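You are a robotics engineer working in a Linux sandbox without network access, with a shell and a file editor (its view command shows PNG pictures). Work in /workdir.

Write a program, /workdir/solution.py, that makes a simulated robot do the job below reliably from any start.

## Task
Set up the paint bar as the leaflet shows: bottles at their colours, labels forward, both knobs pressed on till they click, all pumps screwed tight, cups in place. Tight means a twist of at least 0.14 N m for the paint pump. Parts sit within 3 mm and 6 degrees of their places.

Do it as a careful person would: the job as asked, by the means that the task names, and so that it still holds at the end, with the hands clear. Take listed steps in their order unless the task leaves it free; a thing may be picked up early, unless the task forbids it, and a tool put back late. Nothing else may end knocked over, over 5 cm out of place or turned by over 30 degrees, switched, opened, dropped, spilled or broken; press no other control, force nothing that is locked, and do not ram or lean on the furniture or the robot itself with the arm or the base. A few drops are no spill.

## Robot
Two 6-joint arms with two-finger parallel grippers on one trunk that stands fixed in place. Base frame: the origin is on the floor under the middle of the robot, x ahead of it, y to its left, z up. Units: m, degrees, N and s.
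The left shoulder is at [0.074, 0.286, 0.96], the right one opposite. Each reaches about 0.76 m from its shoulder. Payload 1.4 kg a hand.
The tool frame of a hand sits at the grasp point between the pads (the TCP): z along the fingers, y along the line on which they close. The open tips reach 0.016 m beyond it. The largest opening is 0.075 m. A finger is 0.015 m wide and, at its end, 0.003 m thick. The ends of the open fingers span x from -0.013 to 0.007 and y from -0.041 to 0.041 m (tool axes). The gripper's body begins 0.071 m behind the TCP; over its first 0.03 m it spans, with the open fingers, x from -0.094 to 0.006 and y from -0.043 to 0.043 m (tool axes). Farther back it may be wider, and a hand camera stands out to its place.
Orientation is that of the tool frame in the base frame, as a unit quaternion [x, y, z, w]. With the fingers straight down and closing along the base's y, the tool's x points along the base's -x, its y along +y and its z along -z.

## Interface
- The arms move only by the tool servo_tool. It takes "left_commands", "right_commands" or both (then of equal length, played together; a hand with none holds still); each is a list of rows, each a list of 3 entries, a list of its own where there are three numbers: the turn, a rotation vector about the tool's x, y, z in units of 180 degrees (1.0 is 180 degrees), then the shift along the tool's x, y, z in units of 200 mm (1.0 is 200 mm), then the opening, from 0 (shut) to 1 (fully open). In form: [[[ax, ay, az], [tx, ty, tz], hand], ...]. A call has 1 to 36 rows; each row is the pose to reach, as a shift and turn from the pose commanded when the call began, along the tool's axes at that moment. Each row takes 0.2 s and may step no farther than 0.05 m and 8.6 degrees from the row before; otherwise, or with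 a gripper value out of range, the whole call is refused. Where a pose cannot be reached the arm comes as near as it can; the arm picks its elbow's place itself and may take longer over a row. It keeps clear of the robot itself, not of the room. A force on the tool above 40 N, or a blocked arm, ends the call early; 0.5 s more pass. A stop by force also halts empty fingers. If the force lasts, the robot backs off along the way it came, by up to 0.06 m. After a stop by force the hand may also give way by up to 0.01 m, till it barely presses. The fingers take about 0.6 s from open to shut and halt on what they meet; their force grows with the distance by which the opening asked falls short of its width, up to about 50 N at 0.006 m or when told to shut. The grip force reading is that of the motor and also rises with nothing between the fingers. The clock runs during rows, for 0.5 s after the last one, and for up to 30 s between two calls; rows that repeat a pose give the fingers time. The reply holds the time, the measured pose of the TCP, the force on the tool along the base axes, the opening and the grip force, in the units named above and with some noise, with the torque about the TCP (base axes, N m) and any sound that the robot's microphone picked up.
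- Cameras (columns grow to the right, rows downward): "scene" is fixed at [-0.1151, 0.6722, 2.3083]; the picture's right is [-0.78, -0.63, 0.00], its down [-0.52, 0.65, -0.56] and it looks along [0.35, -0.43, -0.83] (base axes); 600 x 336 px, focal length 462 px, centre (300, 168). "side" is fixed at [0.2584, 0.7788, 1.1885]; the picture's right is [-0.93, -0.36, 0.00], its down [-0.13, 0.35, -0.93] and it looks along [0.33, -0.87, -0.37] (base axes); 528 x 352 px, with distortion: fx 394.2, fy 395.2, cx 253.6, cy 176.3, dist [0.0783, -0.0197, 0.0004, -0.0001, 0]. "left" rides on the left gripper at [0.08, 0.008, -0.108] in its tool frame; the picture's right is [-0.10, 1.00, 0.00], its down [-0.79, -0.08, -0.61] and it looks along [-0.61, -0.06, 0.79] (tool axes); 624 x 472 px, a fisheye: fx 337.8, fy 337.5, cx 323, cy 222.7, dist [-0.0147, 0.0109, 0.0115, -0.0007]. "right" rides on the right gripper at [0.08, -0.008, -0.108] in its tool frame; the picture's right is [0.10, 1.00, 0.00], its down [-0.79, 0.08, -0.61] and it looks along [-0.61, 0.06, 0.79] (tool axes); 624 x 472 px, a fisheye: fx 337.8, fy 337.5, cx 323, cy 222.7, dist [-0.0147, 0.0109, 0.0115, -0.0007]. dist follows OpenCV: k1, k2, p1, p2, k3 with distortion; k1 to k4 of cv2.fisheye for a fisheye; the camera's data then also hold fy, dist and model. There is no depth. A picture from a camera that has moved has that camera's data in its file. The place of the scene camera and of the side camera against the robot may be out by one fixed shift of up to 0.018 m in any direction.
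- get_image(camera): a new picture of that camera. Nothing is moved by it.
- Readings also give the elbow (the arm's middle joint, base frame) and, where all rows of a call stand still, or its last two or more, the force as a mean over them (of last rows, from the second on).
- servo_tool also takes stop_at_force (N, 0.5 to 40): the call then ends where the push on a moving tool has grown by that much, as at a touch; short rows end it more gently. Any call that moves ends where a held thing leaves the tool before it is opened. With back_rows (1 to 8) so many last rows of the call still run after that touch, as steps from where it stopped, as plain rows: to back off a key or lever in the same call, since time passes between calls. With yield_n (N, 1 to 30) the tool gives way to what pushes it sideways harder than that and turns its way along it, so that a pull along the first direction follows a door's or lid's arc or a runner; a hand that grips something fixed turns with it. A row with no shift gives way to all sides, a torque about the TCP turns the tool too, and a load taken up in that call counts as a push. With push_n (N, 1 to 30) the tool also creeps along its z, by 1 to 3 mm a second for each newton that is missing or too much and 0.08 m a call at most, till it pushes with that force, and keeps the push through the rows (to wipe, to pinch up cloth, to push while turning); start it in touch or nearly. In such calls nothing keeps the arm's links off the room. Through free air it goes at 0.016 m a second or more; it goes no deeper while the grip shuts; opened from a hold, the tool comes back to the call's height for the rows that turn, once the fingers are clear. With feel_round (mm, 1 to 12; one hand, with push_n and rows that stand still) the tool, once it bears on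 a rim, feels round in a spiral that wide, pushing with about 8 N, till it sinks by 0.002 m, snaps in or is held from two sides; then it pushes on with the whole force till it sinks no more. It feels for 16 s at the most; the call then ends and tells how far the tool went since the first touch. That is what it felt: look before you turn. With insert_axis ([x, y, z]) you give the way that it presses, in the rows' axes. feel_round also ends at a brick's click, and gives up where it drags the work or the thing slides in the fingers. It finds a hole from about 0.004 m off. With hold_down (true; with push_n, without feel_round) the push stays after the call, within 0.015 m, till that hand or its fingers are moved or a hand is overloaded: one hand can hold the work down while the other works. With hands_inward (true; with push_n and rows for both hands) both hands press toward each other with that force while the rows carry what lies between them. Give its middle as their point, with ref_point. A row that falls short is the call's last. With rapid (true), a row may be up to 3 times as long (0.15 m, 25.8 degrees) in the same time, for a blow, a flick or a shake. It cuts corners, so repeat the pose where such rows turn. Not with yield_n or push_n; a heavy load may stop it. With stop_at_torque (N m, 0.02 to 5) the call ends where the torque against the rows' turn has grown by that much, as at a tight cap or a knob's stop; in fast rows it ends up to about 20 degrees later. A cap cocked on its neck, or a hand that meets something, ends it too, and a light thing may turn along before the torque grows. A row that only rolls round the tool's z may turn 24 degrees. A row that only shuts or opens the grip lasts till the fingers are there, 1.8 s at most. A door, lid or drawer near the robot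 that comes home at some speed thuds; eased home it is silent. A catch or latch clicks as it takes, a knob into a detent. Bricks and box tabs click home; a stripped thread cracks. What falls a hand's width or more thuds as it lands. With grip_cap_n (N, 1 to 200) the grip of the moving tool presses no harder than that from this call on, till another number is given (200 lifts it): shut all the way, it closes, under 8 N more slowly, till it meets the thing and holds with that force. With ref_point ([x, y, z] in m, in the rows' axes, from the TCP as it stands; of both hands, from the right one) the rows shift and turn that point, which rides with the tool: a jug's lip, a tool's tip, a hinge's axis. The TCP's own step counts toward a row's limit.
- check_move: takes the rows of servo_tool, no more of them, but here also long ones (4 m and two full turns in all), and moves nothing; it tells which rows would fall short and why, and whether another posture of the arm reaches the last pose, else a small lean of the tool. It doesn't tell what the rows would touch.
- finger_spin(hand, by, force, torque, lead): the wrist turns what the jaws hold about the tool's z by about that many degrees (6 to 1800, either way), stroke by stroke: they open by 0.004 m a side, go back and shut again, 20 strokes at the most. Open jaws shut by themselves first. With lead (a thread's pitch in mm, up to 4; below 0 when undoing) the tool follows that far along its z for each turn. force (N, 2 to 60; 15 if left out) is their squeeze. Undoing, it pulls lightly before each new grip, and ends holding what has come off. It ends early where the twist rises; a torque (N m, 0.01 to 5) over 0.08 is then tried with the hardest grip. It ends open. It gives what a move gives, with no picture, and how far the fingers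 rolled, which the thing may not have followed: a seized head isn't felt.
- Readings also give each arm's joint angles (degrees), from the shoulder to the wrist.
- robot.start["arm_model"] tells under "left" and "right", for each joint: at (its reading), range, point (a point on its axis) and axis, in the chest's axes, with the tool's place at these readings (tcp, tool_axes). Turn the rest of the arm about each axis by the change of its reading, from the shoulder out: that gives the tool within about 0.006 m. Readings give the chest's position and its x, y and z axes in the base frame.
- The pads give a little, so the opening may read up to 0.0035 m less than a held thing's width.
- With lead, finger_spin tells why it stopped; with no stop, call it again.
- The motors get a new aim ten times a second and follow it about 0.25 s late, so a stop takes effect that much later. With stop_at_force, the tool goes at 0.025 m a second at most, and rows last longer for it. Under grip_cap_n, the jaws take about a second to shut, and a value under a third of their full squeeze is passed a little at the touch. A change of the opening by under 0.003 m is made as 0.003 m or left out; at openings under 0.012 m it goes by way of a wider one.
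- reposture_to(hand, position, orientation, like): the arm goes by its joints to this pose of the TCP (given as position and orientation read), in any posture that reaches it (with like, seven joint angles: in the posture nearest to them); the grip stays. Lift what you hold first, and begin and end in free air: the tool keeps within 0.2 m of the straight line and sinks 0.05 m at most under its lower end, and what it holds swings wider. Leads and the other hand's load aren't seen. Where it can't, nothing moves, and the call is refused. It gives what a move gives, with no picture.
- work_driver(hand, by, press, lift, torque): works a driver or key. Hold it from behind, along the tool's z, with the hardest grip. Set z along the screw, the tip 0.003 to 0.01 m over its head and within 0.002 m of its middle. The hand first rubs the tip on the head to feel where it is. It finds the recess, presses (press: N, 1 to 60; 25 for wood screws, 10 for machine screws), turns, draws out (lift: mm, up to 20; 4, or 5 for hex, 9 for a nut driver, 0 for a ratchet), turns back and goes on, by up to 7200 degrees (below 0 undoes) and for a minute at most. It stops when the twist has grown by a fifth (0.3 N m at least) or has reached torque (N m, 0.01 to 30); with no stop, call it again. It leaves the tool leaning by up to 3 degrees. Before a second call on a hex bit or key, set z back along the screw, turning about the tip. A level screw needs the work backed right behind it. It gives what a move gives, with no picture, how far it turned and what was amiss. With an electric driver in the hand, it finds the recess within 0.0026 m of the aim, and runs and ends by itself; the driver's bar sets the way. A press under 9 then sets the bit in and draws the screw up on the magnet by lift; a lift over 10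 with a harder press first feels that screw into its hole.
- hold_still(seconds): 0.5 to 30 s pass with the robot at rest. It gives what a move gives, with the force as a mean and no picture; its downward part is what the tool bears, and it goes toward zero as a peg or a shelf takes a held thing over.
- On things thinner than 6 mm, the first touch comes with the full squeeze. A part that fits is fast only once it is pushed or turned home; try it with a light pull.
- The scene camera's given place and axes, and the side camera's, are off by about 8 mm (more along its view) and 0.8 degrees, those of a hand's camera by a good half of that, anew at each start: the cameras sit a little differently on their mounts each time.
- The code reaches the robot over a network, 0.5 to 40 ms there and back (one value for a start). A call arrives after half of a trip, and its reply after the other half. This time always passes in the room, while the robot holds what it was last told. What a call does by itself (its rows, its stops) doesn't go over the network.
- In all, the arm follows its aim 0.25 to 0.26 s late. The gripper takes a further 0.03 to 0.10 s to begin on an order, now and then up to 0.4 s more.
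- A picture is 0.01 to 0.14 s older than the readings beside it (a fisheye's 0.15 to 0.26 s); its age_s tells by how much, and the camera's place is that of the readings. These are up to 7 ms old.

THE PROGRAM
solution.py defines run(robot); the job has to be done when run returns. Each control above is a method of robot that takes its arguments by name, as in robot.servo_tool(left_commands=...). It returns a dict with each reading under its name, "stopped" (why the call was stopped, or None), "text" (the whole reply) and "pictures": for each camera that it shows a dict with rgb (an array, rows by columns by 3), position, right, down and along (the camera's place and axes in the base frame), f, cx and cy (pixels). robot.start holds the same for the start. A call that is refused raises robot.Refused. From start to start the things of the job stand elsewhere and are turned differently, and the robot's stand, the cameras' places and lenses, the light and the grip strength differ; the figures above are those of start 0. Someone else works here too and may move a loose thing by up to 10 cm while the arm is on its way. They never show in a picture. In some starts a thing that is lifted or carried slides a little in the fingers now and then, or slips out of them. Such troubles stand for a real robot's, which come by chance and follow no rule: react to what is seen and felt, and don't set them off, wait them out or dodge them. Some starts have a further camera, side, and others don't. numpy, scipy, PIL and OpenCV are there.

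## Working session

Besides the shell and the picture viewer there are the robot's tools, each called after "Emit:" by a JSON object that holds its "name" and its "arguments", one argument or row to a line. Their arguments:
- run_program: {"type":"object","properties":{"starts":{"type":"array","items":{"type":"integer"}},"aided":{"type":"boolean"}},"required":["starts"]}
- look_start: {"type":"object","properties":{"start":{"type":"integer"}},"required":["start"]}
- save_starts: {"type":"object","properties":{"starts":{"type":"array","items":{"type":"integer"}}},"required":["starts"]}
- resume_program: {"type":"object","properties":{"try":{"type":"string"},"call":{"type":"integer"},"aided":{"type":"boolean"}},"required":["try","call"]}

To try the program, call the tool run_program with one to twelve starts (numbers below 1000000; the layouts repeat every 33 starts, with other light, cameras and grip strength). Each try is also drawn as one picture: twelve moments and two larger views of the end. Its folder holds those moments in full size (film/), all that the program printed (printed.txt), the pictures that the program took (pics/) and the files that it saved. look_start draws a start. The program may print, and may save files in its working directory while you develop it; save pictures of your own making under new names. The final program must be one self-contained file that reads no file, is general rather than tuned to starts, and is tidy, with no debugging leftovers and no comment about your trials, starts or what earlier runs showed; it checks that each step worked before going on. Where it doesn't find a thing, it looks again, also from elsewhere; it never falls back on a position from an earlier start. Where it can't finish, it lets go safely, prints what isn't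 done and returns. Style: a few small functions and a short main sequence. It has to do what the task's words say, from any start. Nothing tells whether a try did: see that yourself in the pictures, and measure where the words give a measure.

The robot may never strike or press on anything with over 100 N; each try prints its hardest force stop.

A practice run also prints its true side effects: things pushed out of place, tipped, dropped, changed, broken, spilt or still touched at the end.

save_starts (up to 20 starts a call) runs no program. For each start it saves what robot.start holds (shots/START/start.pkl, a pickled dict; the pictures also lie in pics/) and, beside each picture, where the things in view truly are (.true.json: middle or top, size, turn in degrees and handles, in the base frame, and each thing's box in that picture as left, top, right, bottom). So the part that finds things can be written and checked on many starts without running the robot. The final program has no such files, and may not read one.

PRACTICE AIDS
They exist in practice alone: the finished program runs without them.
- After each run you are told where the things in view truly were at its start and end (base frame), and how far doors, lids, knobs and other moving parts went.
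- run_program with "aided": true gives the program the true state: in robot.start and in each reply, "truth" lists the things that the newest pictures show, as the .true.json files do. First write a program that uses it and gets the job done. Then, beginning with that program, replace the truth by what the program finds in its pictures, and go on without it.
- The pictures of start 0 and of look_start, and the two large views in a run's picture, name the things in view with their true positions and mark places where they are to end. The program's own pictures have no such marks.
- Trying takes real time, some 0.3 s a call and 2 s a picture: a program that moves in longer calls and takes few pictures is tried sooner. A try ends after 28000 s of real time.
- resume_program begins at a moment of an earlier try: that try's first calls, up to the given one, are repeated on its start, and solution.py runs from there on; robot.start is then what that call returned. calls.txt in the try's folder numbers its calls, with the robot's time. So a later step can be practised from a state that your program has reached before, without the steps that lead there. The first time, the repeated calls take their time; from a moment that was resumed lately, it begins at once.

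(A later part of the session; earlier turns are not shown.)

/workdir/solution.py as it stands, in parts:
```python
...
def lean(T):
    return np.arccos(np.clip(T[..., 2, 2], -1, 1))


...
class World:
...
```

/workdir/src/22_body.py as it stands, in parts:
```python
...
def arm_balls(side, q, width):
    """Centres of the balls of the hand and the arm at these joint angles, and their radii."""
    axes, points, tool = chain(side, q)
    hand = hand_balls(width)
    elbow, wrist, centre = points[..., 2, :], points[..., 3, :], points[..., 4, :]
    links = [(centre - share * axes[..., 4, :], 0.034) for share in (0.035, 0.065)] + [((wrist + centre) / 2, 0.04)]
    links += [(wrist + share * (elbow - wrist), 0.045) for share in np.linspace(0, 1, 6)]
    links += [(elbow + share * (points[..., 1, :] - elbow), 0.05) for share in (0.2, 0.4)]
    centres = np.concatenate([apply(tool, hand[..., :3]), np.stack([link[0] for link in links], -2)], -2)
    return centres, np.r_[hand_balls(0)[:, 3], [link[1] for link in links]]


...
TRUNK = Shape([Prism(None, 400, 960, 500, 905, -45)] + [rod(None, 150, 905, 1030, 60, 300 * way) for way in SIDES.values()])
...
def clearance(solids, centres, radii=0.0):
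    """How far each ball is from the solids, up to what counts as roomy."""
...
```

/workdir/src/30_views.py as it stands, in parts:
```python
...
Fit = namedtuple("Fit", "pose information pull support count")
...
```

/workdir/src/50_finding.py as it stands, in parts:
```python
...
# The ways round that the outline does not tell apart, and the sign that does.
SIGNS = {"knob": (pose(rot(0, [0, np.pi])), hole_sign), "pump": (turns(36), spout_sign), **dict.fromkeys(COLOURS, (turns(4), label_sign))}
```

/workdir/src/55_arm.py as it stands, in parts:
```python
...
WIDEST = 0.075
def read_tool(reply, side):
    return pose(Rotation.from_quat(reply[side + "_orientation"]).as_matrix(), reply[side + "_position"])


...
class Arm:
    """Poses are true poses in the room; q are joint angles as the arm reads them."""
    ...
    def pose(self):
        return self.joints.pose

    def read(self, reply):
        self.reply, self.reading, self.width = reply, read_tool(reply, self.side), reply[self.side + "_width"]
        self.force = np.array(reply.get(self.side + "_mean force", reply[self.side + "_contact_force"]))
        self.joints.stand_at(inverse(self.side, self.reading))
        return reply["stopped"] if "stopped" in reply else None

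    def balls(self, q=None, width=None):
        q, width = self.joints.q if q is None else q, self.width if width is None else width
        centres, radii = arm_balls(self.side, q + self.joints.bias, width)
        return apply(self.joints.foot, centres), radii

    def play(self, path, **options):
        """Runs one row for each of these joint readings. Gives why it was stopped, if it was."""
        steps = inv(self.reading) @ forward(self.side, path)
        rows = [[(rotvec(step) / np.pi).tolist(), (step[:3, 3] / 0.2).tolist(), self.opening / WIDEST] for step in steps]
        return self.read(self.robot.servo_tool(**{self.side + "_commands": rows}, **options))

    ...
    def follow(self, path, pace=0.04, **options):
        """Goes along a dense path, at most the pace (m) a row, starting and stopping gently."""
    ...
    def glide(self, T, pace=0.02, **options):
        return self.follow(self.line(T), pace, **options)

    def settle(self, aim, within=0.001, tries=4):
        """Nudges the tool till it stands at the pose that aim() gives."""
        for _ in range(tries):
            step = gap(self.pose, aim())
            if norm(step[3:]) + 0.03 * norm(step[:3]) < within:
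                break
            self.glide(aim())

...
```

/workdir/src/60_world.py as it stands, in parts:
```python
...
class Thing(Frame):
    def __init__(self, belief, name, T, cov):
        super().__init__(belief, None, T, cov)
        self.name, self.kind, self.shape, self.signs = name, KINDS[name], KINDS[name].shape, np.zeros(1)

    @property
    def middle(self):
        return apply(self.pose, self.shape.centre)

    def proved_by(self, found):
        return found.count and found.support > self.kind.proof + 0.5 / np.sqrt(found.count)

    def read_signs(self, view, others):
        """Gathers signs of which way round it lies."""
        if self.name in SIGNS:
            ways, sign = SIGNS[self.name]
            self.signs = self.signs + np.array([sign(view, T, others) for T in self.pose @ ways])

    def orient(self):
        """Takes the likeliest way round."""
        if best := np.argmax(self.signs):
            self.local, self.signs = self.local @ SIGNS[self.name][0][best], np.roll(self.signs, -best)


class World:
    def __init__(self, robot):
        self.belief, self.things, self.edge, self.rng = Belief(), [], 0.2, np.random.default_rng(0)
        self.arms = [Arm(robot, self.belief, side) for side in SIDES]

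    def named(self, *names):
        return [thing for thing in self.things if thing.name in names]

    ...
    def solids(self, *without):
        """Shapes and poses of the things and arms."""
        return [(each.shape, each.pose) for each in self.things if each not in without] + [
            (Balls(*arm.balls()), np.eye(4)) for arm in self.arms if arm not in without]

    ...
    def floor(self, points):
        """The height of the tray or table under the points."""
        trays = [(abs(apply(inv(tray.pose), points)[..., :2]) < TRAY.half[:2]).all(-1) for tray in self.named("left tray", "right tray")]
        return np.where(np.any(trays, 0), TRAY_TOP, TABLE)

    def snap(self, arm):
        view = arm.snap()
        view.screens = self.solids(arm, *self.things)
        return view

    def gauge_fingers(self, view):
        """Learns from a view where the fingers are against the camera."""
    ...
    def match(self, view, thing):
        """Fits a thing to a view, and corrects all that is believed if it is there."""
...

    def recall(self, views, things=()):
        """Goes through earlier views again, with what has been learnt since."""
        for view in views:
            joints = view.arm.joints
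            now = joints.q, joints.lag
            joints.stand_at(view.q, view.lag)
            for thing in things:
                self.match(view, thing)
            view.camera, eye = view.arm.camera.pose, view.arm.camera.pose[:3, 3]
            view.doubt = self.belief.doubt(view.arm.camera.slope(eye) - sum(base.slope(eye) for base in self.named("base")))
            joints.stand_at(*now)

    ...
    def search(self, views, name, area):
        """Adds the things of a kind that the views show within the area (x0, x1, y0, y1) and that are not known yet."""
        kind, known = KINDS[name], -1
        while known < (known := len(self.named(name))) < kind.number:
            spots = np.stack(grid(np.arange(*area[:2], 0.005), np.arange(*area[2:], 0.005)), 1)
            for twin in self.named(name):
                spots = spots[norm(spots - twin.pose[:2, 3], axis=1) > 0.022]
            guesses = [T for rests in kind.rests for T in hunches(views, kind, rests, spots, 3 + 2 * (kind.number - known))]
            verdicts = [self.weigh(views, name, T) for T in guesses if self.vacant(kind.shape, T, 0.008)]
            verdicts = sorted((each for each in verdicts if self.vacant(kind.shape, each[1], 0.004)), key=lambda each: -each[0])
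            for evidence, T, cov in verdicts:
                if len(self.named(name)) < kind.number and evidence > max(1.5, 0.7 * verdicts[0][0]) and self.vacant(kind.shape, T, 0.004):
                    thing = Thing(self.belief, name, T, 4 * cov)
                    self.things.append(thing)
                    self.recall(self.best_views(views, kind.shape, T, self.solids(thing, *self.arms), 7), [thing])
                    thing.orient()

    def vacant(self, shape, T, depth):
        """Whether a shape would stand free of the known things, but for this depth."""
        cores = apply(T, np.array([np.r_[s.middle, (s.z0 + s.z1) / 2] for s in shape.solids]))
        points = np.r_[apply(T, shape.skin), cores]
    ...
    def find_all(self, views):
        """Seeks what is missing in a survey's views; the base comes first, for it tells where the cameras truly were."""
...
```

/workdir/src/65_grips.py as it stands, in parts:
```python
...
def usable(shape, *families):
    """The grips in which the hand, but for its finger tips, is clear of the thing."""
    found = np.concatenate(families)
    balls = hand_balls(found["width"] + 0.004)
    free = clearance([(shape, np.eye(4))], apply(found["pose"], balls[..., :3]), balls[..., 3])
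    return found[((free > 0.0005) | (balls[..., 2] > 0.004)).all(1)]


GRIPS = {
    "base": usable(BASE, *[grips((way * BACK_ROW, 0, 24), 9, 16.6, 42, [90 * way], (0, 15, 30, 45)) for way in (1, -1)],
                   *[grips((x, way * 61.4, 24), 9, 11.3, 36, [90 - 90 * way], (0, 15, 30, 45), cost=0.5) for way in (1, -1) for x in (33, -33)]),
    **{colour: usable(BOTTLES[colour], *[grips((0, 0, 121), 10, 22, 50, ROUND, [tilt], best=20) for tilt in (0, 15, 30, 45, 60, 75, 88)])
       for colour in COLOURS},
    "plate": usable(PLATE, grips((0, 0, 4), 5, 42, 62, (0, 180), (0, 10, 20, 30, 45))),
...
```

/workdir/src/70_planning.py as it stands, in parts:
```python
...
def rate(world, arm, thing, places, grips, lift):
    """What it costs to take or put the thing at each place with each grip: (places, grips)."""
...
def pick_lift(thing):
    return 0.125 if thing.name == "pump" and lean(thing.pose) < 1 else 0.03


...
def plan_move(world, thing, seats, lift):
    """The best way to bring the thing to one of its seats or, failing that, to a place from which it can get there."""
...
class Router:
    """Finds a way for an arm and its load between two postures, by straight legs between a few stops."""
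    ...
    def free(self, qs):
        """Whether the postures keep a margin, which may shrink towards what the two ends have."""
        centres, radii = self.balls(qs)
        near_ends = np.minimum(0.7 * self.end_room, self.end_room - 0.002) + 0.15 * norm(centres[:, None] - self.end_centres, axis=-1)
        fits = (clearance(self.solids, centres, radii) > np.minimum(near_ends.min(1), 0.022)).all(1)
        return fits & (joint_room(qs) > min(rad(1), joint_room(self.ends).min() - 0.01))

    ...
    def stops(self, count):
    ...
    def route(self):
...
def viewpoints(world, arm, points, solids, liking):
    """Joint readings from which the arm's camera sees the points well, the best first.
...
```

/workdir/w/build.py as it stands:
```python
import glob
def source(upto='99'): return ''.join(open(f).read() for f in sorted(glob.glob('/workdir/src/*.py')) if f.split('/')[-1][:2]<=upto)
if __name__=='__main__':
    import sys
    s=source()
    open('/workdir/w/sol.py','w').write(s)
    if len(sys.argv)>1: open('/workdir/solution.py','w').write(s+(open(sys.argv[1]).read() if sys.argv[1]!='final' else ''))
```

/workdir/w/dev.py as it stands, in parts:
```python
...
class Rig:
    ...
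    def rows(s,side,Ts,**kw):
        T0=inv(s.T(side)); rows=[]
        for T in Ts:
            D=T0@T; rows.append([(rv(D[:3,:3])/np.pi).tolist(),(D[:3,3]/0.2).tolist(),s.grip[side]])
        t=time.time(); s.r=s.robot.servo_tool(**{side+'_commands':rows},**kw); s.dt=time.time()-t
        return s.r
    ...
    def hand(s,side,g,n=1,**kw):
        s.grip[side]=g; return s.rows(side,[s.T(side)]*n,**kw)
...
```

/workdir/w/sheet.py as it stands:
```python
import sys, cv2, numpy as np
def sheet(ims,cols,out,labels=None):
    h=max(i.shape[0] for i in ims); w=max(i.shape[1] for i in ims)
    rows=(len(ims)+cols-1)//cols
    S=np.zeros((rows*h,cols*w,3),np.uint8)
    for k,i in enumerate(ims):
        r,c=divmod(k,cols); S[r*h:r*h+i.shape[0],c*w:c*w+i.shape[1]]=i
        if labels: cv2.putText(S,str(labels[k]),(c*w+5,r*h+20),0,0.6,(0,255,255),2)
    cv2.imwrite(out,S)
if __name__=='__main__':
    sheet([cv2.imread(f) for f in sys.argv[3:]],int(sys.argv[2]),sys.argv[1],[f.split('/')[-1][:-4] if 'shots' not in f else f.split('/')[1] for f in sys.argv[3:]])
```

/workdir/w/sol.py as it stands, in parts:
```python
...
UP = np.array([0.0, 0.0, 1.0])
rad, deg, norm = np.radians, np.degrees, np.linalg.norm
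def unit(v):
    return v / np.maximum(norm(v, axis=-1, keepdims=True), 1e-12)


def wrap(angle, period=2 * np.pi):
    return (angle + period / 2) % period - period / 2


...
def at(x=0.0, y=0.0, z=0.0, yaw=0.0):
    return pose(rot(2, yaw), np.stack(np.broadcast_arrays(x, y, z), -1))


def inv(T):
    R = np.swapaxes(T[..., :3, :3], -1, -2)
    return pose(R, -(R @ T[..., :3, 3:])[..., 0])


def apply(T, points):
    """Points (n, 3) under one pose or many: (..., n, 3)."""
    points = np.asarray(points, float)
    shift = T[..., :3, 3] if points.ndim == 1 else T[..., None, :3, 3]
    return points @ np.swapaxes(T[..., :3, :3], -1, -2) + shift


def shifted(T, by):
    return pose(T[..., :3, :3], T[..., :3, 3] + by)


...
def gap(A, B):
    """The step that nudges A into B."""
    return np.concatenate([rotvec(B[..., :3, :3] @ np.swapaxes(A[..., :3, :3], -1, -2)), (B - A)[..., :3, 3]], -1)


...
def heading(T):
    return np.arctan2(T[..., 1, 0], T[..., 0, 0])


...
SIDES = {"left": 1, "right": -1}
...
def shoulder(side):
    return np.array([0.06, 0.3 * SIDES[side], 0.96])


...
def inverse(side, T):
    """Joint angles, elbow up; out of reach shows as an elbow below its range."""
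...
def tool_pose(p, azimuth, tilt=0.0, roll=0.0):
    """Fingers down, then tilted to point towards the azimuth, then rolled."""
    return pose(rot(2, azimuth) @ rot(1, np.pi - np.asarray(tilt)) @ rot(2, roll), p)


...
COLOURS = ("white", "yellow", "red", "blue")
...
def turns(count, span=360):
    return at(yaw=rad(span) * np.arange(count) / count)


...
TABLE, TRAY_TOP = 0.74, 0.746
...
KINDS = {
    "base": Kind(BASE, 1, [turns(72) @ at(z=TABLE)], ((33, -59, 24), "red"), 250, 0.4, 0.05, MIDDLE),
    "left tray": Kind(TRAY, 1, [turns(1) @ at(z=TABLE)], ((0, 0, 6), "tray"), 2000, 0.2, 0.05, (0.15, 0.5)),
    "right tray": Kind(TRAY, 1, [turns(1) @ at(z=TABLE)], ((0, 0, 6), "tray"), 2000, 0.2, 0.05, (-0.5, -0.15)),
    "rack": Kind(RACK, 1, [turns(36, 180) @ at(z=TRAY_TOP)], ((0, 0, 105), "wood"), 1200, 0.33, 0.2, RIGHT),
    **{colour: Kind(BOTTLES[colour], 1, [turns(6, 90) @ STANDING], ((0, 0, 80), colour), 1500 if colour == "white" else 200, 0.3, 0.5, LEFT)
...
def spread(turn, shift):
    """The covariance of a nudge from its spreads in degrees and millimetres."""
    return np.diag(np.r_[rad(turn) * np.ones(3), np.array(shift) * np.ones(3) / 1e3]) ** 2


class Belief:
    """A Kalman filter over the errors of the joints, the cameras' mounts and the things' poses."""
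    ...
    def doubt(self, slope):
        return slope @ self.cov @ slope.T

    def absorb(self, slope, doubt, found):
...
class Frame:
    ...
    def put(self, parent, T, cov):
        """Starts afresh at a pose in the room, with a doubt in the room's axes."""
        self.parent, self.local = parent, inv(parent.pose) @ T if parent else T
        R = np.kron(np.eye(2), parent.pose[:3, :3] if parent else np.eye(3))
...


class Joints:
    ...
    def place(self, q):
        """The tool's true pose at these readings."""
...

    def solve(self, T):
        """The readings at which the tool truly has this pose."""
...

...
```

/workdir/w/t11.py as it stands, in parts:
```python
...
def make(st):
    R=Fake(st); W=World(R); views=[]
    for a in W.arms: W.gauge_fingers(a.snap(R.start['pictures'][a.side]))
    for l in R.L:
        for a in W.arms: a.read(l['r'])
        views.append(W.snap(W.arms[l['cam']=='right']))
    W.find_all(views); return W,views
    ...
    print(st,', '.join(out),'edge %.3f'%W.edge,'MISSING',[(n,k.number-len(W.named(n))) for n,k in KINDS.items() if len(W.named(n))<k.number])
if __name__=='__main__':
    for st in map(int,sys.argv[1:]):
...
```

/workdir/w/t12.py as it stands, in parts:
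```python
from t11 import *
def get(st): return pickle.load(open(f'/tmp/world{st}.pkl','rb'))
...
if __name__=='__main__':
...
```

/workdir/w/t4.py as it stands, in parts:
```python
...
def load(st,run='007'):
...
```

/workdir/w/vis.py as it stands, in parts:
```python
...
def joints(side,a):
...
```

```bash
cd /workdir; python - <<'E'
import re
p='src/60_world.py'; s=open(p).read()
s=s.replace('''    def orient(self):
        """Takes the likeliest way round."""
''','''    @property
    def doubtful_faces(self):
        """The ways in which the faces look that may still turn out to bear its label or its hole."""
        if self.name not in FACES or (likely := self.signs > self.signs.max() - 0.5).sum() < 2:
            return np.zeros((0, 3))
        return (self.pose @ SIGNS[self.name][0])[likely, :3, :3] @ FACES[self.name]

    def orient(self):
        """Takes the likeliest way round."""
''')
s=s.replace('''self.name, self.kind, self.shape, self.signs = name, KINDS[name], KINDS[name].shape, np.zeros(1)''','''self.name, self.kind, self.shape = name, KINDS[name], KINDS[name].shape
        self.signs, self.missed = np.zeros(len(SIGNS[name][0]) if name in SIGNS else 1), False''')
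s=s.replace('''    def recall(self, views''','''    def ground(self, thing):
        """Takes it that a thing which seems to sink into the floor, or to float just over it, rests on it."""
        for _ in range(2):
            points = apply(thing.pose, thing.shape.skin)
            heights = points[:, 2] - self.floor(points)
            if heights.min() < 0.002:
                slope, weights = thing.slope(points[heights.argmin()]), np.eye(6)[5] / 0.0005 ** 2
                self.belief.absorb(slope, self.belief.doubt(slope), Fit(None, np.diag(weights), -weights * heights.min(), 1, 1))

    def look(self, arm, *things):
        """Takes a picture and fits these things to it, then the loose ones near by. Gives those that it proves."""
        view, near = self.snap(arm), arm.camera.pose[:3, 3]
        others = [each for each in self.things if each not in things and not each.parent and each.name in SEATS and norm(each.middle - near) < 0.4]
        proved = []
        for thing in (*things, *others):
            found = self.match(view, thing)
            if thing.proved_by(found):
                proved.append(thing)
            if found.count > 25:
                thing.missed = found.support < thing.kind.proof
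        self.views = [*self.views[-7:], view]
        return proved

    def recall(self, views''')
s=s.replace('''                    thing.orient()

    def vacant''','''                    thing.orient()
                    if name in SEATS:
                        self.ground(thing)

    def vacant''')
s=s.replace('''self.belief, self.things, self.edge, self.rng = Belief(), [], 0.2, np.random.default_rng(0)''','''self.belief, self.things, self.views, self.edge, self.rng = Belief(), [], [], 0.2, np.random.default_rng(0)''')
s=s.replace('''        self.arms = [Arm(robot, self.belief, side) for side in SIDES]
''','''        self.arms = [Arm(robot, self.belief, side) for side in SIDES]
        for arm in self.arms:
            self.gauge_fingers(arm.snap(robot.start["pictures"][arm.side]))
''')
s=s.replace('''    @property
    def base(self):''','''    def other(self, arm):
        return self.arms[arm is self.arms[0]]

    @property
    def base(self):''')
open(p,'w').write(s)
p='src/50_finding.py'; s=open(p).read()
s=s.replace('''**dict.fromkeys(COLOURS, (turns(4), label_sign))}
''','''**dict.fromkeys(COLOURS, (turns(4), label_sign))}
FACES = {"knob": (0, 0, -1), **dict.fromkeys(COLOURS, (0, -1, 0))}
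''')
open(p,'w').write(s)
p='src/65_grips.py'; s=open(p).read()
s=s.replace('''    return found[((free > 0.0005) | (balls[..., 2] > 0.004)).all(1)]''','''    return found[((free > np.clip(-0.1 * balls[..., 2] - 0.002, 0.0005, 0.01)) | (balls[..., 2] > 0.004)).all(1)]''')
open(p,'w').write(s)
p='w/t11.py'; s=open(p).read()
s=s.replace('''    for a in W.arms: W.gauge_fingers(a.snap(R.start['pictures'][a.side]))\n''','')
open(p,'w').write(s)
E
cat > src/75_looking.py <<'E'
# ---------------------------------------------------------------- getting about and looking

class Trouble(Exception):
    """A step went wrong; it may be tried again."""


# Postures from which the hands' cameras survey the table: azimuth, reach, height, tilt, roll. The last is for rest.
SURVEY = ((10, 0.27, 1.03, 8, -10), (-20, 0.27, 1.03, 8, 10), (-50, 0.27, 1.03, 8, -35), (-50, 0.4, 1.04, 25, -10),
          (-20, 0.4, 1.04, 25, -35), (10, 0.4, 1.04, 25, 25), (40, 0.4, 1.04, 25, 55), (40, 0.27, 1.03, 8, 20))


def posture(arm, azimuth, reach, height, tilt, roll):
    azimuth, roll = SIDES[arm.side] * rad([azimuth, roll])
    p = shoulder(arm.side) * (1, 1, 0) + (reach * np.cos(azimuth), reach * np.sin(azimuth), height)
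    return inverse(arm.side, tool_pose(p, azimuth, rad(tilt), roll))


def travel(world, arm, goal):
    if abs(goal - arm.joints.q).max() < 0.02:
        return
    legs = Router(world, arm, goal).route()
    if legs is None:
        raise Trouble(f"the {arm.side} arm finds no free way")
    for leg in legs:
        if stopped := arm.follow(leg):
            raise Trouble(f"the {arm.side} arm was stopped on its way ({stopped})")


def park(world, *arms):
    for arm in arms:
        travel(world, arm, posture(arm, *SURVEY[-1]))


def survey(world):
    """Looks the table over and finds the things that are not known."""
    park(world, *world.arms)
    views = []
    for arm in world.arms:
        for stop in SURVEY:
            travel(world, arm, posture(arm, *stop))
            views.append(world.snap(arm))
    world.find_all(views)


def go_to_see(world, arm, points, solids, liking):
    for q in viewpoints(world, arm, points, solids, liking)[:3]:
        try:
            return travel(world, arm, q)
        except Trouble:
            continue


def examine(world, thing):
    """Looks at a loose thing from close by, from further sides while it is not clear which way round it lies."""
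    arm = world.arms[int(thing.middle[1] < 0)]
    park(world, world.other(arm))
    earlier = np.zeros((1, 3))
    for _ in range(4):
        faces = thing.doubtful_faces

        def liking(sights, distances):
            return 6 * distances + np.maximum(sights @ earlier.T - 0.6, 0).max(1) * 5 + (3 * (sights @ faces.T).min(1) if len(faces) else 0)

        go_to_see(world, arm, apply(thing.pose, thing.shape.skin), world.solids(thing, *world.arms), liking)
        proved = thing in world.look(arm, thing)
        thing.orient()
        earlier = np.r_[earlier, [unit(thing.middle - arm.camera.pose[:3, 3])]]
        if proved and not len(thing.doubtful_faces):
            return


def watch(world, arm, points):
    """Brings the other arm's camera to where it sees these points across the first one's line of sight."""
    own = unit((points.mean(0) - arm.camera.pose[:3, 3]) * (1, 1, 0.3))
    watcher = world.other(arm)
    go_to_see(world, watcher, points, world.solids(watcher, arm.load, world.base),
              lambda sights, distances: 5 * distances + abs(sights @ own) + abs(sights[:, 2] + 0.6))
    return watcher


E
cat > src/80_handling.py <<'E'
# ---------------------------------------------------------------- taking and putting

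SQUEEZE = {"cup": 8, "pump": 30}


def reach_for(world, plan, thing):
    """Brings the open fingers round the thing, guided by the hand's camera."""
    arm, planned = plan.arm, thing.pose

    def aim():
        return thing.pose @ plan.grip["pose"]

    park(world, world.other(arm))
    arm.grip(plan.grip["opening"])
    travel(world, arm, arm.joints.solve(aim() @ BACK_OFF))
    for back_off in (BACK_OFF, at(z=-0.02)):
        world.look(arm, thing)
        if thing.missed or norm(gap(planned, thing.pose)[3:]) > 0.015:
            raise Trouble(f"the {thing.name} is not where it was")
        arm.settle(lambda: aim() @ back_off, 0.0015, 2)
    world.look(arm, thing)
    arm.glide(aim(), stop_at_force=5)
    arm.settle(aim, 0.0015, 2)


def close_on(world, plan, thing):
    """Shuts the fingers; the thing then rides on the hand."""
    arm = plan.arm
    arm.grip(0, SQUEEZE.get(thing.name, 200))
    if not -0.005 < arm.width - plan.grip["width"] < 0.004:
        let_go(world, arm, plan.grip["opening"])
        raise Trouble(f"the fingers missed the {thing.name}")
    off_centre = (inv(arm.pose) @ thing.pose @ plan.grip["pose"])[1, 3]
    thing.put(arm.joints, shifted(thing.pose, -off_centre * arm.pose[:3, 1]), spread(2.5, 2))
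    arm.load = thing


def let_go(world, arm, opening, parent=None):
    thing, arm.load = arm.load, None
    if thing:
        thing.put(parent, thing.pose, spread(2, 2.5))
    arm.grip(opening)
    arm.glide(arm.pose @ BACK_OFF)


def take(world, plan, thing):
    reach_for(world, plan, thing)
    lift = pick_lift(thing)
    close_on(world, plan, thing)
    plan.arm.glide(shifted(plan.arm.pose, UP * lift))
    world.look(plan.arm, thing)


def set_down(world, arm, place, opening):
    travel(world, arm, arm.joints.solve(shifted(place, UP * 0.03) @ inv(arm.load.local)))
    world.look(arm, arm.load)
    arm.glide(shifted(place, UP * -0.008) @ inv(arm.load.local), stop_at_force=3)
    let_go(world, arm, opening)


def line_up(world, arm, place, height):
    """Holds the load this high over its place on the base, as both cameras see it."""
    def aim():
        return shifted(world.base.pose @ place, UP * height) @ inv(arm.load.local)

    for _ in range(3):
        world.look(arm, world.base, arm.load)
        world.look(world.other(arm), world.base, arm.load)
        step = gap(arm.pose, aim())
        if norm(step[3:5]) < 0.0008 and norm(step[:3]) < rad(1):
            break
        arm.settle(aim, 0.0007)


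# ---------------------------------------------------------------- the base

def base_goal(world):
    """Near the robot, midway between the trays, with its front towards the robot."""
    trays = [tray.pose[1, 3] for tray in world.named("left tray", "right tray")]
    return at(max(world.edge + 0.085, 0.40), np.mean(trays) if len(trays) == 2 else world.base.pose[1, 3], TABLE, -np.pi / 2)


def base_way(start, goal, turn):
    """The poses of the base as it is drawn to the goal's place and then turned by this angle."""
    shift = (goal - start)[:3, 3] * (1, 1, 0)
    drawn = shifted(start, np.linspace(0 * shift, shift, int(100 * norm(shift)) + 2))
    return np.r_[drawn, drawn[-1] @ at(yaw=np.linspace(0, turn, int(12 * abs(turn)) + 2)[1:])]


def plan_stroke(world, way):
    """The grip with which the base can be slid farthest along a way, and that part of the way."""
    best, base = Plan(np.inf, None, None, None), world.base
    for arm in world.arms:
        grips = GRIPS["base"][np.isfinite(rate(world, arm, base, way[:1], GRIPS["base"], 0.03)[0])]
        for k, grip in enumerate(grips):
            costs = rate(world, arm, base, way, grips[k:k + 1], 0.03)[:, 0]
            smooth = abs(np.diff(arm.joints.solve(way @ grip["pose"]), axis=0)).max(1) < 0.3
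            count = np.cumprod((costs < 4) & np.r_[True, smooth]).sum()
            if count > 1 and (cost := len(way) - count + grip["cost"] + costs[:count].mean()) < best.cost:
                best = Plan(cost, arm, grip, way[:count])
    return best


def place_base(world):
    """Slides the base to where both arms can work on it."""
    base = world.base
    for _ in range(8):
        goal = base_goal(world)
        turn = wrap(heading(goal) - heading(base.pose))
        if norm((goal - base.pose)[:2, 3]) < 0.02 and abs(turn) < rad(7):
            return
        park(world, *world.arms)
        plan = min((plan_stroke(world, base_way(base.pose, goal, each)) for each in (turn, turn - np.sign(turn) * 2 * np.pi)), key=lambda plan: plan.cost)
        if not plan.arm:
            raise Trouble("the base is out of reach")
        arm, before = plan.arm, base.pose
        reach_for(world, plan, base)
        arm.grip(0)
        hold = inv(base.pose) @ arm.pose
        arm.follow(arm.joints.solve(plan.place @ inv(before) @ base.pose @ hold), 0.015)
        base.put(None, at(*(arm.pose @ inv(hold))[:2, 3], TABLE, heading(arm.pose @ inv(hold))), spread((0.05, 0.05, 5), (8, 8, 0.3)))
        let_go(world, arm, plan.grip["opening"])
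        world.look(arm, base)


E
cat > w/dry.py <<'E'
# kinematic dry run, no pictures
from t12 import *
class Dry:
    def __init__(s,W): s.W=W; s.t=0; s.n=0; s.st={a.side:[a.reading,a.width] for a in W.arms}; s.width=None
    def reply(s):
        r={'stopped':None}
        for k,(T,w) in s.st.items(): r.update({k+'_position':T[:3,3],k+'_orientation':Rotation.from_matrix(T[:3,:3]).as_quat(),k+'_width':w,k+'_contact_force':[0,0,0]})
        return r
    def servo_tool(s,**k):
        for side in SIDES:
            if rows:=k.get(side+'_commands'):
                assert len(rows)<=36; P=np.array([np.eye(4)]+[pose(Rotation.from_rotvec(np.pi*np.array(r[0])).as_matrix(),0.2*np.array(r[1])) for r in rows]); g=gap(P[:-1],P[1:])
                assert norm(g[:,:3],axis=1).max()<rad(8.6) and norm(g[:,3:],axis=1).max()<0.05,(deg(norm(g[:,:3],axis=1).max()),norm(g[:,3:],axis=1).max())
                s.st[side]=[s.st[side][0]@P[-1],rows[-1][2]*WIDEST or s.width]; s.t+=0.5+0.2*len(rows); s.n+=1
        return s.reply()
def dry(st):
    W,V=get(st); R=Dry(W)
    for a in W.arms: a.robot=R
    def look(arm,*things):
        R.t+=0.7
        for t in things:
            if t.name in FACES: t.signs=np.eye(len(t.signs))[0]*2
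        return list(things)
    W.look=look; return W,R
_reach=reach_for
def reach_for(world,plan,thing): plan.arm.robot.width=plan.grip['width']; _reach(world,plan,thing)
if __name__=='__main__':
    for st in map(int,sys.argv[1:]):
        W,R=dry(st); t=time.time(); b=W.base.pose
        try: place_base(W)
        except Trouble as e: print(e)
        print(st,b[:2,3],'%.0f'%deg(heading(b)),'->',W.base.pose[:2,3],'%.0f'%deg(heading(W.base.pose)),'sim %.0f s, %d calls, cpu %.0f'%(R.t,R.n,time.time()-t),flush=True)
E
cd w; cat all11.sh; bash all11.sh; python dry.py 0 1 3 8 13 19 22 27
```

```text
(python t11.py 0 1 3 8 > /tmp/o1 2>&1 &  python t11.py 13 19 22 27 > /tmp/o2 2>&1; wait); cat /tmp/o1 /tmp/o2
0 base 1, blue 2, red 4, yellow 3, white 3, plate 2, rail 1, cup 2, cup 1, cup 1, cup 2, knob 61 (93/90), knob 3, pump 4, pump 2, pump 3, pump 9 (84/90) edge 0.308 MISSING []
   22s
1 base 1, blue 3, red 3, yellow 3, white 4, plate 1, rail 1, cup 4, cup 3, cup 4, cup 3, knob 2, knob 122 (88/0), pump 2, pump 2, pump 2, pump 3 edge 0.208 MISSING []
   22s
3 base 1, blue 2, red 5, yellow 2, white 3, plate 2, rail 1, cup 2, cup 2, cup 3, cup 3, knob 4, knob 87, pump 4, pump 4, pump 22, pump 21 edge 0.368 MISSING []
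   21s
8 base 1, blue 4, red 7, yellow 4, white 5, plate 3, rail 2, cup 2, cup 4, cup 3, cup 3, knob 86 (85/90), knob 3, pump 3, pump 4, pump 3, pump 5 edge 0.308 MISSING []
   25s
13 base 0, blue 3, red 5, yellow 3, white 4, plate 2, rail 2, cup 2, cup 2, cup 3, knob 76, knob 2, pump 3, pump 4, pump 3, pump 3 edge 0.312 MISSING [('cup', 1)]
   20s
19 base 1, blue 6, red 7, yellow 6, white 6, plate 2, rail 3, cup 6, cup 5, cup 5, cup 6, knob 115 (92/0), knob 3, pump 12, pump 2, pump 3, pump 4 edge 0.312 MISSING []
   22s
22 base 1, blue 2, red 2, yellow 1, white 2, plate 2, rail 2, cup 1, cup 2, cup 2, cup 2, knob 52 (87/0), knob 3, pump 4, pump 4, pump 6, pump 4 edge 0.316 MISSING []
   21s
27 base 0, blue 4, red 6, yellow 3, white 5, plate 1, rail 2, cup 3, cup 3, cup 4, cup 3, knob 39 (94/90), knob 1, pump 3, pump 3, pump 3, pump 4 edge 0.312 MISSING []
   21s
0 [ 0.55 -0.08] -95 -> [ 0.4  -0.09] -90 sim 21 s, 13 calls, cpu 0
1 [ 0.44 -0.04] -90 -> [ 0.4  -0.03] -90 sim 20 s, 13 calls, cpu 0
the right arm finds no free way
3 [ 0.56 -0.14] -176 -> [ 0.56 -0.14] -176 sim 4 s, 3 calls, cpu 6
8 [ 0.49 -0.07] -174 -> [ 0.4  -0.09] -90 sim 25 s, 12 calls, cpu 0
13 [0.49 0.2 ] 155 -> [0.4  0.17] -90 sim 28 s, 11 calls, cpu 0
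the right arm finds no free way
19 [ 0.5 -0.1] 18 -> [ 0.5 -0.1] 18 sim 4 s, 3 calls, cpu 7
22 [ 0.55 -0.08] -87 -> [ 0.4  -0.09] -90 sim 21 s, 13 calls, cpu 0
the left arm finds no free way
27 [0.54 0.07] -86 -> [0.54 0.07] -86 sim 4 s, 3 calls, cpu 6
```

```bash
cd /workdir/w; cat > t22.py <<'E'
from dry import *
import dry as D
def trav(world,arm,goal):
    R=Router(world,arm,goal); L=R.route()
    if L is None:
        print(arm.side,deg(R.ends),R.end_room.min(1),R.end_room.argmin(1),R.free(R.ends),len(R.stops(100)))
        for k in (0,1): print([(sh is TRUNK,type(sh).__name__,round(float(clearance([(sh,T)],R.end_centres[k],R.balls(R.ends)[1]).min()),3)) for sh,T in R.solids if clearance([(sh,T)],R.end_centres[k],R.balls(R.ends)[1]).min()<0.04])
        raise Trouble('x')
    for leg in L: arm.follow(leg)
import vis
for st in (3,19,27):
    W,R=dry(st); vis.travel=trav
    try: place_base(W)
    except Trouble as e: print(e)
E
python t22.py
```

```text
right [[-37.01   2.32  90.04  79.65   0.42 -17.04]
 [  9.52  67.    40.03  74.29  -1.1   94.69]] [0.04 0.03] [77  0] [ True  True] 52
[(True, 'Shape', 0.039)]
[(False, 'Shape', 0.031), (True, 'Shape', 0.039)]
x
right [[-37.01   2.32  90.04  79.65   0.42 -17.04]
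 [ 33.91  61.55  50.12  67.73  -0.18 -77.55]] [0.04 0.03] [77  1] [ True  True] 53
[(True, 'Shape', 0.039)]
[(False, 'Shape', 0.031), (True, 'Shape', 0.033)]
x
left [[ 37.01   2.32  90.04  79.65  -0.42  17.04]
 [-27.92  53.82  68.37  32.83 -15.81 -28.96]] [0.04 0.02] [77 77] [ True  True] 52
[(True, 'Shape', 0.039)]
[(False, 'Shape', 0.025), (True, 'Shape', 0.019)]
x
```

```bash
cd /workdir/w; cat > t22.py <<'E'
from dry import *
def trav(world,arm,goal):
    R=Router(world,arm,goal); L=R.route()
    if L is None:
        S=R.stops(30); print(len(S),[R.leg(S[0],s) is not None for s in S[1:]],[R.leg(s,S[1]) is not None for s in S[2:]])
        lengths = cdist(*[S * (3, 3, 2, 1.5, 1, 1)] * 2) ** 1.1 + 0.6
        print(dijkstra(lengths, indices=1, return_predecessors=True)[1])
        raise Trouble('x')
    for leg in L: arm.follow(leg)
import vis
for st in (3,):
    W,R=dry(st); vis.travel=trav
    try: place_base(W)
    except Trouble as e: print(e)
E
python t22.py
```

```text
21 [False, False, False, True, False, True, True, False, False, True, True, True, False, True, False, True, False, True, True, False] [True, True, False, True, False, False, True, True, False, False, False, False, False, True, False, True, False, False, True]
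[    1 -9999     1     1     1     1     1     1     1     1     1     1     1     1     1     1     1     1     1     1     1]
x
```

```bash
cd /workdir/w; python - <<'E'
import numpy as np, scipy
from scipy.sparse.csgraph import dijkstra
print(scipy.__version__)
L=np.array([[.6,np.inf,1],[np.inf,.6,1],[1,1,.6]])
print(dijkstra(L,indices=1,return_predecessors=True))
E
sed -n '/def route/,/break$/p' ../src/70_planning.py | cat -A | head -30 | cut -c1-140
```

```text
1.16.1
(array([2., 0., 1.]), array([    2, -9999,     1], dtype=int32))
    def route(self):$
        for count in (30, 150, 400):$
            stops, legs = self.stops(count), {}$
            lengths = cdist(*[stops * (3, 3, 2, 1.5, 1, 1)] * 2) ** 1.1 + 0.6$
            for _ in range(4 * count):$
                before, way = dijkstra(lengths, indices=1, return_predecessors=True)[1], [0]$
                while before[way[-1]] >= 0:$
                    way.append(before[way[-1]])$
                pairs = list(zip(way, way[1:]))$
                for pair in pairs:$
                    if pair not in legs:$
                        legs[pair] = self.leg(*stops[list(pair)])$
                    if legs[pair] is None:$
                        lengths[pair] = lengths[pair[::-1]] = np.inf$
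                        break$
```

```bash
cd /workdir/w; cat > t22.py <<'E'
from dry import *
def trav(world,arm,goal):
    R=Router(world,arm,goal); lg=R.leg; n=[0]
    def leg(a,b):
        r=lg(a,b); n[0]+=1
        if n[0]<25: print(deg(a).round(),deg(b).round(),r is not None)
        return r
    R.leg=leg; L=R.route(); print('legs',n)
    if L is None: raise Trouble('x')
    for leg in L: arm.follow(leg)
import vis
for st in (3,):
    W,R=dry(st); vis.travel=trav
    try: place_base(W)
    except Trouble as e: print(e)
E
python t22.py | tail -32
```

```text
[40.  3. 89. 80. -1.  1.] [37.  2. 90. 80. -0. 17.] True
legs [1]
[-34.  13.  79.  64.   2. -50.] [-37.   2.  90.  80.   0. -17.] True
legs [1]
[37.  2. 90. 80. -0. 17.] [37.  2. 90. 80. -0. 17.] True
legs [1]
[-37.   2.  90.  80.   0. -17.] [10. 67. 40. 74. -1. 95.] False
[-37.   2.  90.  80.   0. -17.] [-23.  23.  80.  76.  -5.  16.] True
[-23.  23.  80.  76.  -5.  16.] [10. 67. 40. 74. -1. 95.] False
[-37.   2.  90.  80.   0. -17.] [ 7. 58. 47. 66. -4. 93.] False
[-37.   2.  90.  80.   0. -17.] [ 8. 56. 39. 73. -8. 93.] False
[-37.   2.  90.  80.   0. -17.] [10. 58. 41. 82.  6. 94.] False
[-37.   2.  90.  80.   0. -17.] [11. 66. 39. 69. -5. 93.] False
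[-23.  23.  80.  76.  -5.  16.] [ 7. 58. 47. 66. -4. 93.] False
[-23.  23.  80.  76.  -5.  16.] [ 8. 56. 39. 73. -8. 93.] False
[-37.   2.  90.  80.   0. -17.] [15. 52. 39. 72. -2. 94.] False
[-23.  23.  80.  76.  -5.  16.] [10. 58. 41. 82.  6. 94.] False
[-23.  23.  80.  76.  -5.  16.] [11. 66. 39. 69. -5. 93.] False
[-37.   2.  90.  80.   0. -17.] [-42.   0.  87.  87.  -5. -22.] True
[-42.   0.  87.  87.  -5. -22.] [10. 67. 40. 74. -1. 95.] False
[-37.   2.  90.  80.   0. -17.] [-22.  17.  90.  42. -10. -26.] True
[-22.  17.  90.  42. -10. -26.] [10. 67. 40. 74. -1. 95.] False
[-37.   2.  90.  80.   0. -17.] [-40.  10.  93.  71.  -2. -39.] True
[-40.  10.  93.  71.  -2. -39.] [10. 67. 40. 74. -1. 95.] False
[-37.   2.  90.  80.   0. -17.] [ 9. 68. 29. 84. -1. 95.] False
[-37.   2.  90.  80.   0. -17.] [-38.  -5.  81.  82.  -6. -14.] True
[-38.  -5.  81.  82.  -6. -14.] [10. 67. 40. 74. -1. 95.] False
[-23.  23.  80.  76.  -5.  16.] [15. 52. 39. 72. -2. 94.] False
[-23.  23.  80.  76.  -5.  16.] [ 9. 68. 29. 84. -1. 95.] False
[-22.  17.  90.  42. -10. -26.] [ 7. 58. 47. 66. -4. 93.] False
legs [2418]
x
```

```bash
cd /workdir/w; cat > t22.py <<'E'
from dry import *
def trav(world,arm,goal):
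    R=Router(world,arm,goal)
    if abs(goal[1])>0.8:
        for q in np.linspace(*R.ends,9):
            c,r=R.balls(q[None]); print(deg(q).round(),arm.joints.place(q)[:3,3],R.free(q[None]),[(sh is TRUNK,int(f.argmin()),round(float(f.min()),3)) for sh,T in R.solids if (f:=clearance([(sh,T)],c,r)).min()<0.03])
        raise Trouble('x')
    for leg in R.route(): arm.follow(leg)
import vis
for st in (3,):
    W,R=dry(st); vis.travel=trav
    try: place_base(W)
    except Trouble as e: print(e)
E
python t22.py | tail -32
```

```text
[-37.   2.  90.  80.   0. -17.] [ 0.27 -0.48  1.03] [ True] []
[-31.  10.  84.  79.   0.  -3.] [ 0.32 -0.46  1.02] [ True] []
[-25.  18.  78.  78.   0.  11.] [ 0.37 -0.44  1.  ] [ True] []
[-20.  27.  71.  78.  -0.  25.] [ 0.42 -0.41  0.98] [ True] [(True, 77, 0.024)]
[-14.  35.  65.  77.  -0.  39.] [ 0.46 -0.37  0.96] [False] [(True, 77, 0.02)]
[-8. 43. 59. 76. -1. 53.] [ 0.5  -0.32  0.93] [False] [(True, 77, 0.019)]
[-2. 51. 53. 76. -1. 67.] [ 0.53 -0.27  0.89] [ True] [(True, 77, 0.023)]
[ 4. 59. 46. 75. -1. 81.] [ 0.55 -0.22  0.85] [ True] [(True, 77, 0.03)]
[10. 67. 40. 74. -1. 95.] [ 0.56 -0.17  0.81] [ True] []
x
```

```bash
cd /workdir; sed -i 's/for share in (0.2, 0.4)\]/for share in (0.14, 0.28)]/' src/22_body.py
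cat > w/h.py <<'E'


# ---- dev harness
import os, pickle, time, sys, traceback
np.set_printoptions(suppress=True, linewidth=170, precision=1)
START = int(os.getcwd().split('start')[-1].split('_')[0])
class Spy:
    def __init__(s, robot, n=0): s.r, s.start, s.n, s.t, s.truth, s.f = robot, robot.start, n, robot.start.get('t', 0), robot.start.get('truth', []), open('log.txt', 'w')
    def __getattr__(s, name):
        def call(**k):
            r = getattr(s.r, name)(**k); s.n += 1; s.t = r.get('t', s.t); s.last = r
            if r.get('truth'): s.truth = r['truth']
            side = 'left' if 'left_commands' in k or k.get('hand') == 'left' else 'right'
            if name == 'get_image': s.f.write(f"{s.n} pic {k['camera']}\n")
            else:
                extra = ' '.join(l for l in r['text'].split('\n') if not l.startswith(('left_', 'right_', 'chest', 't:', 'truth', '{', ' ')))[:400]
                s.f.write(f"{s.n} t={s.t:.1f} {name[:6]} {side[0]} rows={len(k.get(side + '_commands', []))} {({a: b for a, b in k.items() if 'commands' not in a}) or ''} p={1e3 * np.array(r[side + '_position'])} F={r[side + '_contact_force']} M={r[side + '_ft_torque']} w={1e3 * r[side + '_width']:.1f} {r.get('stopped') or ''} {extra}\n")
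            s.f.flush(); return r
        return call
def say(*a):
    print(*a); SPY.f.write('## ' + ' '.join(map(str, a)) + '\n')
def note(*a): SPY.f.write('#  ' + ' '.join(map(str, a)) + '\n')
def save(world, tag):
    for a in world.arms: a.robot = None
    pickle.dump((world, SPY.n), open(f'ck_{tag}.pkl', 'wb'))
    for a in world.arms: a.robot = SPY
    say(f'[{tag}] call {SPY.n} t={SPY.t:.0f} cpu={time.process_time():.0f}')
def begin(robot):
    """A fresh world, or the one saved at the moment that is resumed (named in /workdir/w/resume.txt)."""
    global SPY
    if robot.start.get('t', 0) < 1:
        SPY = Spy(robot); return World(SPY)
    class U(pickle.Unpickler):
        def find_class(s, m, n): return globals()[n] if n in globals() and not m.startswith(('numpy', 'scipy')) else super().find_class(m, n)
    world, n = U(open(dict(l.split() for l in open('/workdir/w/resume.txt'))[str(START)], 'rb')).load(); SPY = Spy(robot, n)
    for a in world.arms: a.robot = SPY
    for t in world.things: t.kind = KINDS[t.name]; t.shape = t.kind.shape
    return world
def true_of(world, thing):
    """The truth entry nearest to a thing, and the belief's error against the base (mm, base axes)."""
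    B = [t for t in SPY.truth if 'base' in t['name']]
    m = [t for t in SPY.truth if thing.name in t['name'] and (thing.name != 'cup' or 'rail' not in t['name'])]
    if not B or not m: return None
    TB = at(*B[0]['centre'][:2], B[0]['foot_top_z'][0], rad(B[0]['yaw'])); mine = apply(inv(world.base.pose), thing.middle)
    t = min(m, key=lambda t: norm(apply(inv(TB), np.array(t['centre'])) - mine)); c = apply(inv(TB), np.array(t['centre']))
    return f"{thing.name} true {1e3 * c} yaw {wrap(t['yaw'] - B[0]['yaw'], 360):.0f} tilt {t['tilt']} z {t['foot_top_z']} | mine {1e3 * mine} yaw {deg(heading(inv(world.base.pose) @ thing.pose)):.1f} tilt {deg(lean(thing.pose)):.1f}"
E
cat > w/build.py <<'E'
import glob
def source(upto='99'): return ''.join(open(f).read() for f in sorted(glob.glob('/workdir/src/*.py')) if f.split('/')[-1][:2]<=upto)
if __name__=='__main__':
    import sys
    s=source()
    if sys.argv[1]!='final': s+=open('/workdir/w/h.py').read()+open(sys.argv[1]).read()
    compile(s,'solution.py','exec'); open('/workdir/solution.py','w').write(s)
E
cat > w/e1.py <<'E'
def fetch(world, thing, seats, lift):
    for _ in range(3):
        examine(world, thing)
        plan, final = plan_move(world, thing, world.base.pose @ seats, lift)
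        if not plan.arm: raise Trouble('no plan')
        say(thing.name, 'plan', plan.arm.side, '%.1f' % plan.cost, final, 'tilt %.0f' % deg(np.arccos(-(plan.place @ plan.grip['pose'])[2, 2])), 'signs', thing.signs[:4])
        place = inv(world.base.pose) @ plan.place
        take(world, plan, thing); note('width', plan.arm.width)
        if final: return plan, place
        set_down(world, plan.arm, plan.place, plan.grip['opening'])

def run(robot):
    world = begin(robot)
    try:
        survey(world); save(world, 'survey')
        say('missing', [(n, k.number - len(world.named(n))) for n, k in KINDS.items() if len(world.named(n)) < k.number])
        place_base(world); save(world, 'base'); say('base', 1e3 * world.base.pose[:3, 3], '%.1f' % deg(heading(world.base.pose)))
        for colour in COLOURS[:2]:
            thing, seat = world.named(colour)[0], SEATS[colour][0]
            plan, place = fetch(world, thing, seat.poses, seat.depth + 0.012); arm = plan.arm
            aim = lambda h: shifted(world.base.pose @ place, UP * h) @ inv(thing.local)
            travel(world, arm, arm.joints.solve(aim(seat.depth + 0.012)))
            watch(world, arm, apply(thing.pose, thing.shape.skin))
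            line_up(world, arm, place, seat.depth + 0.005); say('lined', true_of(world, thing))
            st = arm.glide(aim(-0.012), stop_at_force=4); say(st, 'height %.1f' % (1e3 * gap(aim(0), arm.pose)[5]))
            world.look(world.other(arm), world.base, thing); say('down', true_of(world, thing))
            let_go(world, arm, plan.grip['opening'], world.base)
            world.look(world.other(arm), world.base, thing); say('left', true_of(world, thing)); save(world, colour)
    except Trouble as e: say('TROUBLE', e)
E
cd w; python dry.py 3 19 27; cd ..; python w/build.py w/e1.py
```

```text
3 [ 0.56 -0.14] -176 -> [ 0.45 -0.08] -90 sim 25 s, 12 calls, cpu 0
19 [ 0.5 -0.1] 18 -> [ 0.4  -0.09] -90 sim 28 s, 12 calls, cpu 0
27 [0.54 0.07] -86 -> [0.4  0.07] -90 sim 20 s, 12 calls, cpu 0
```

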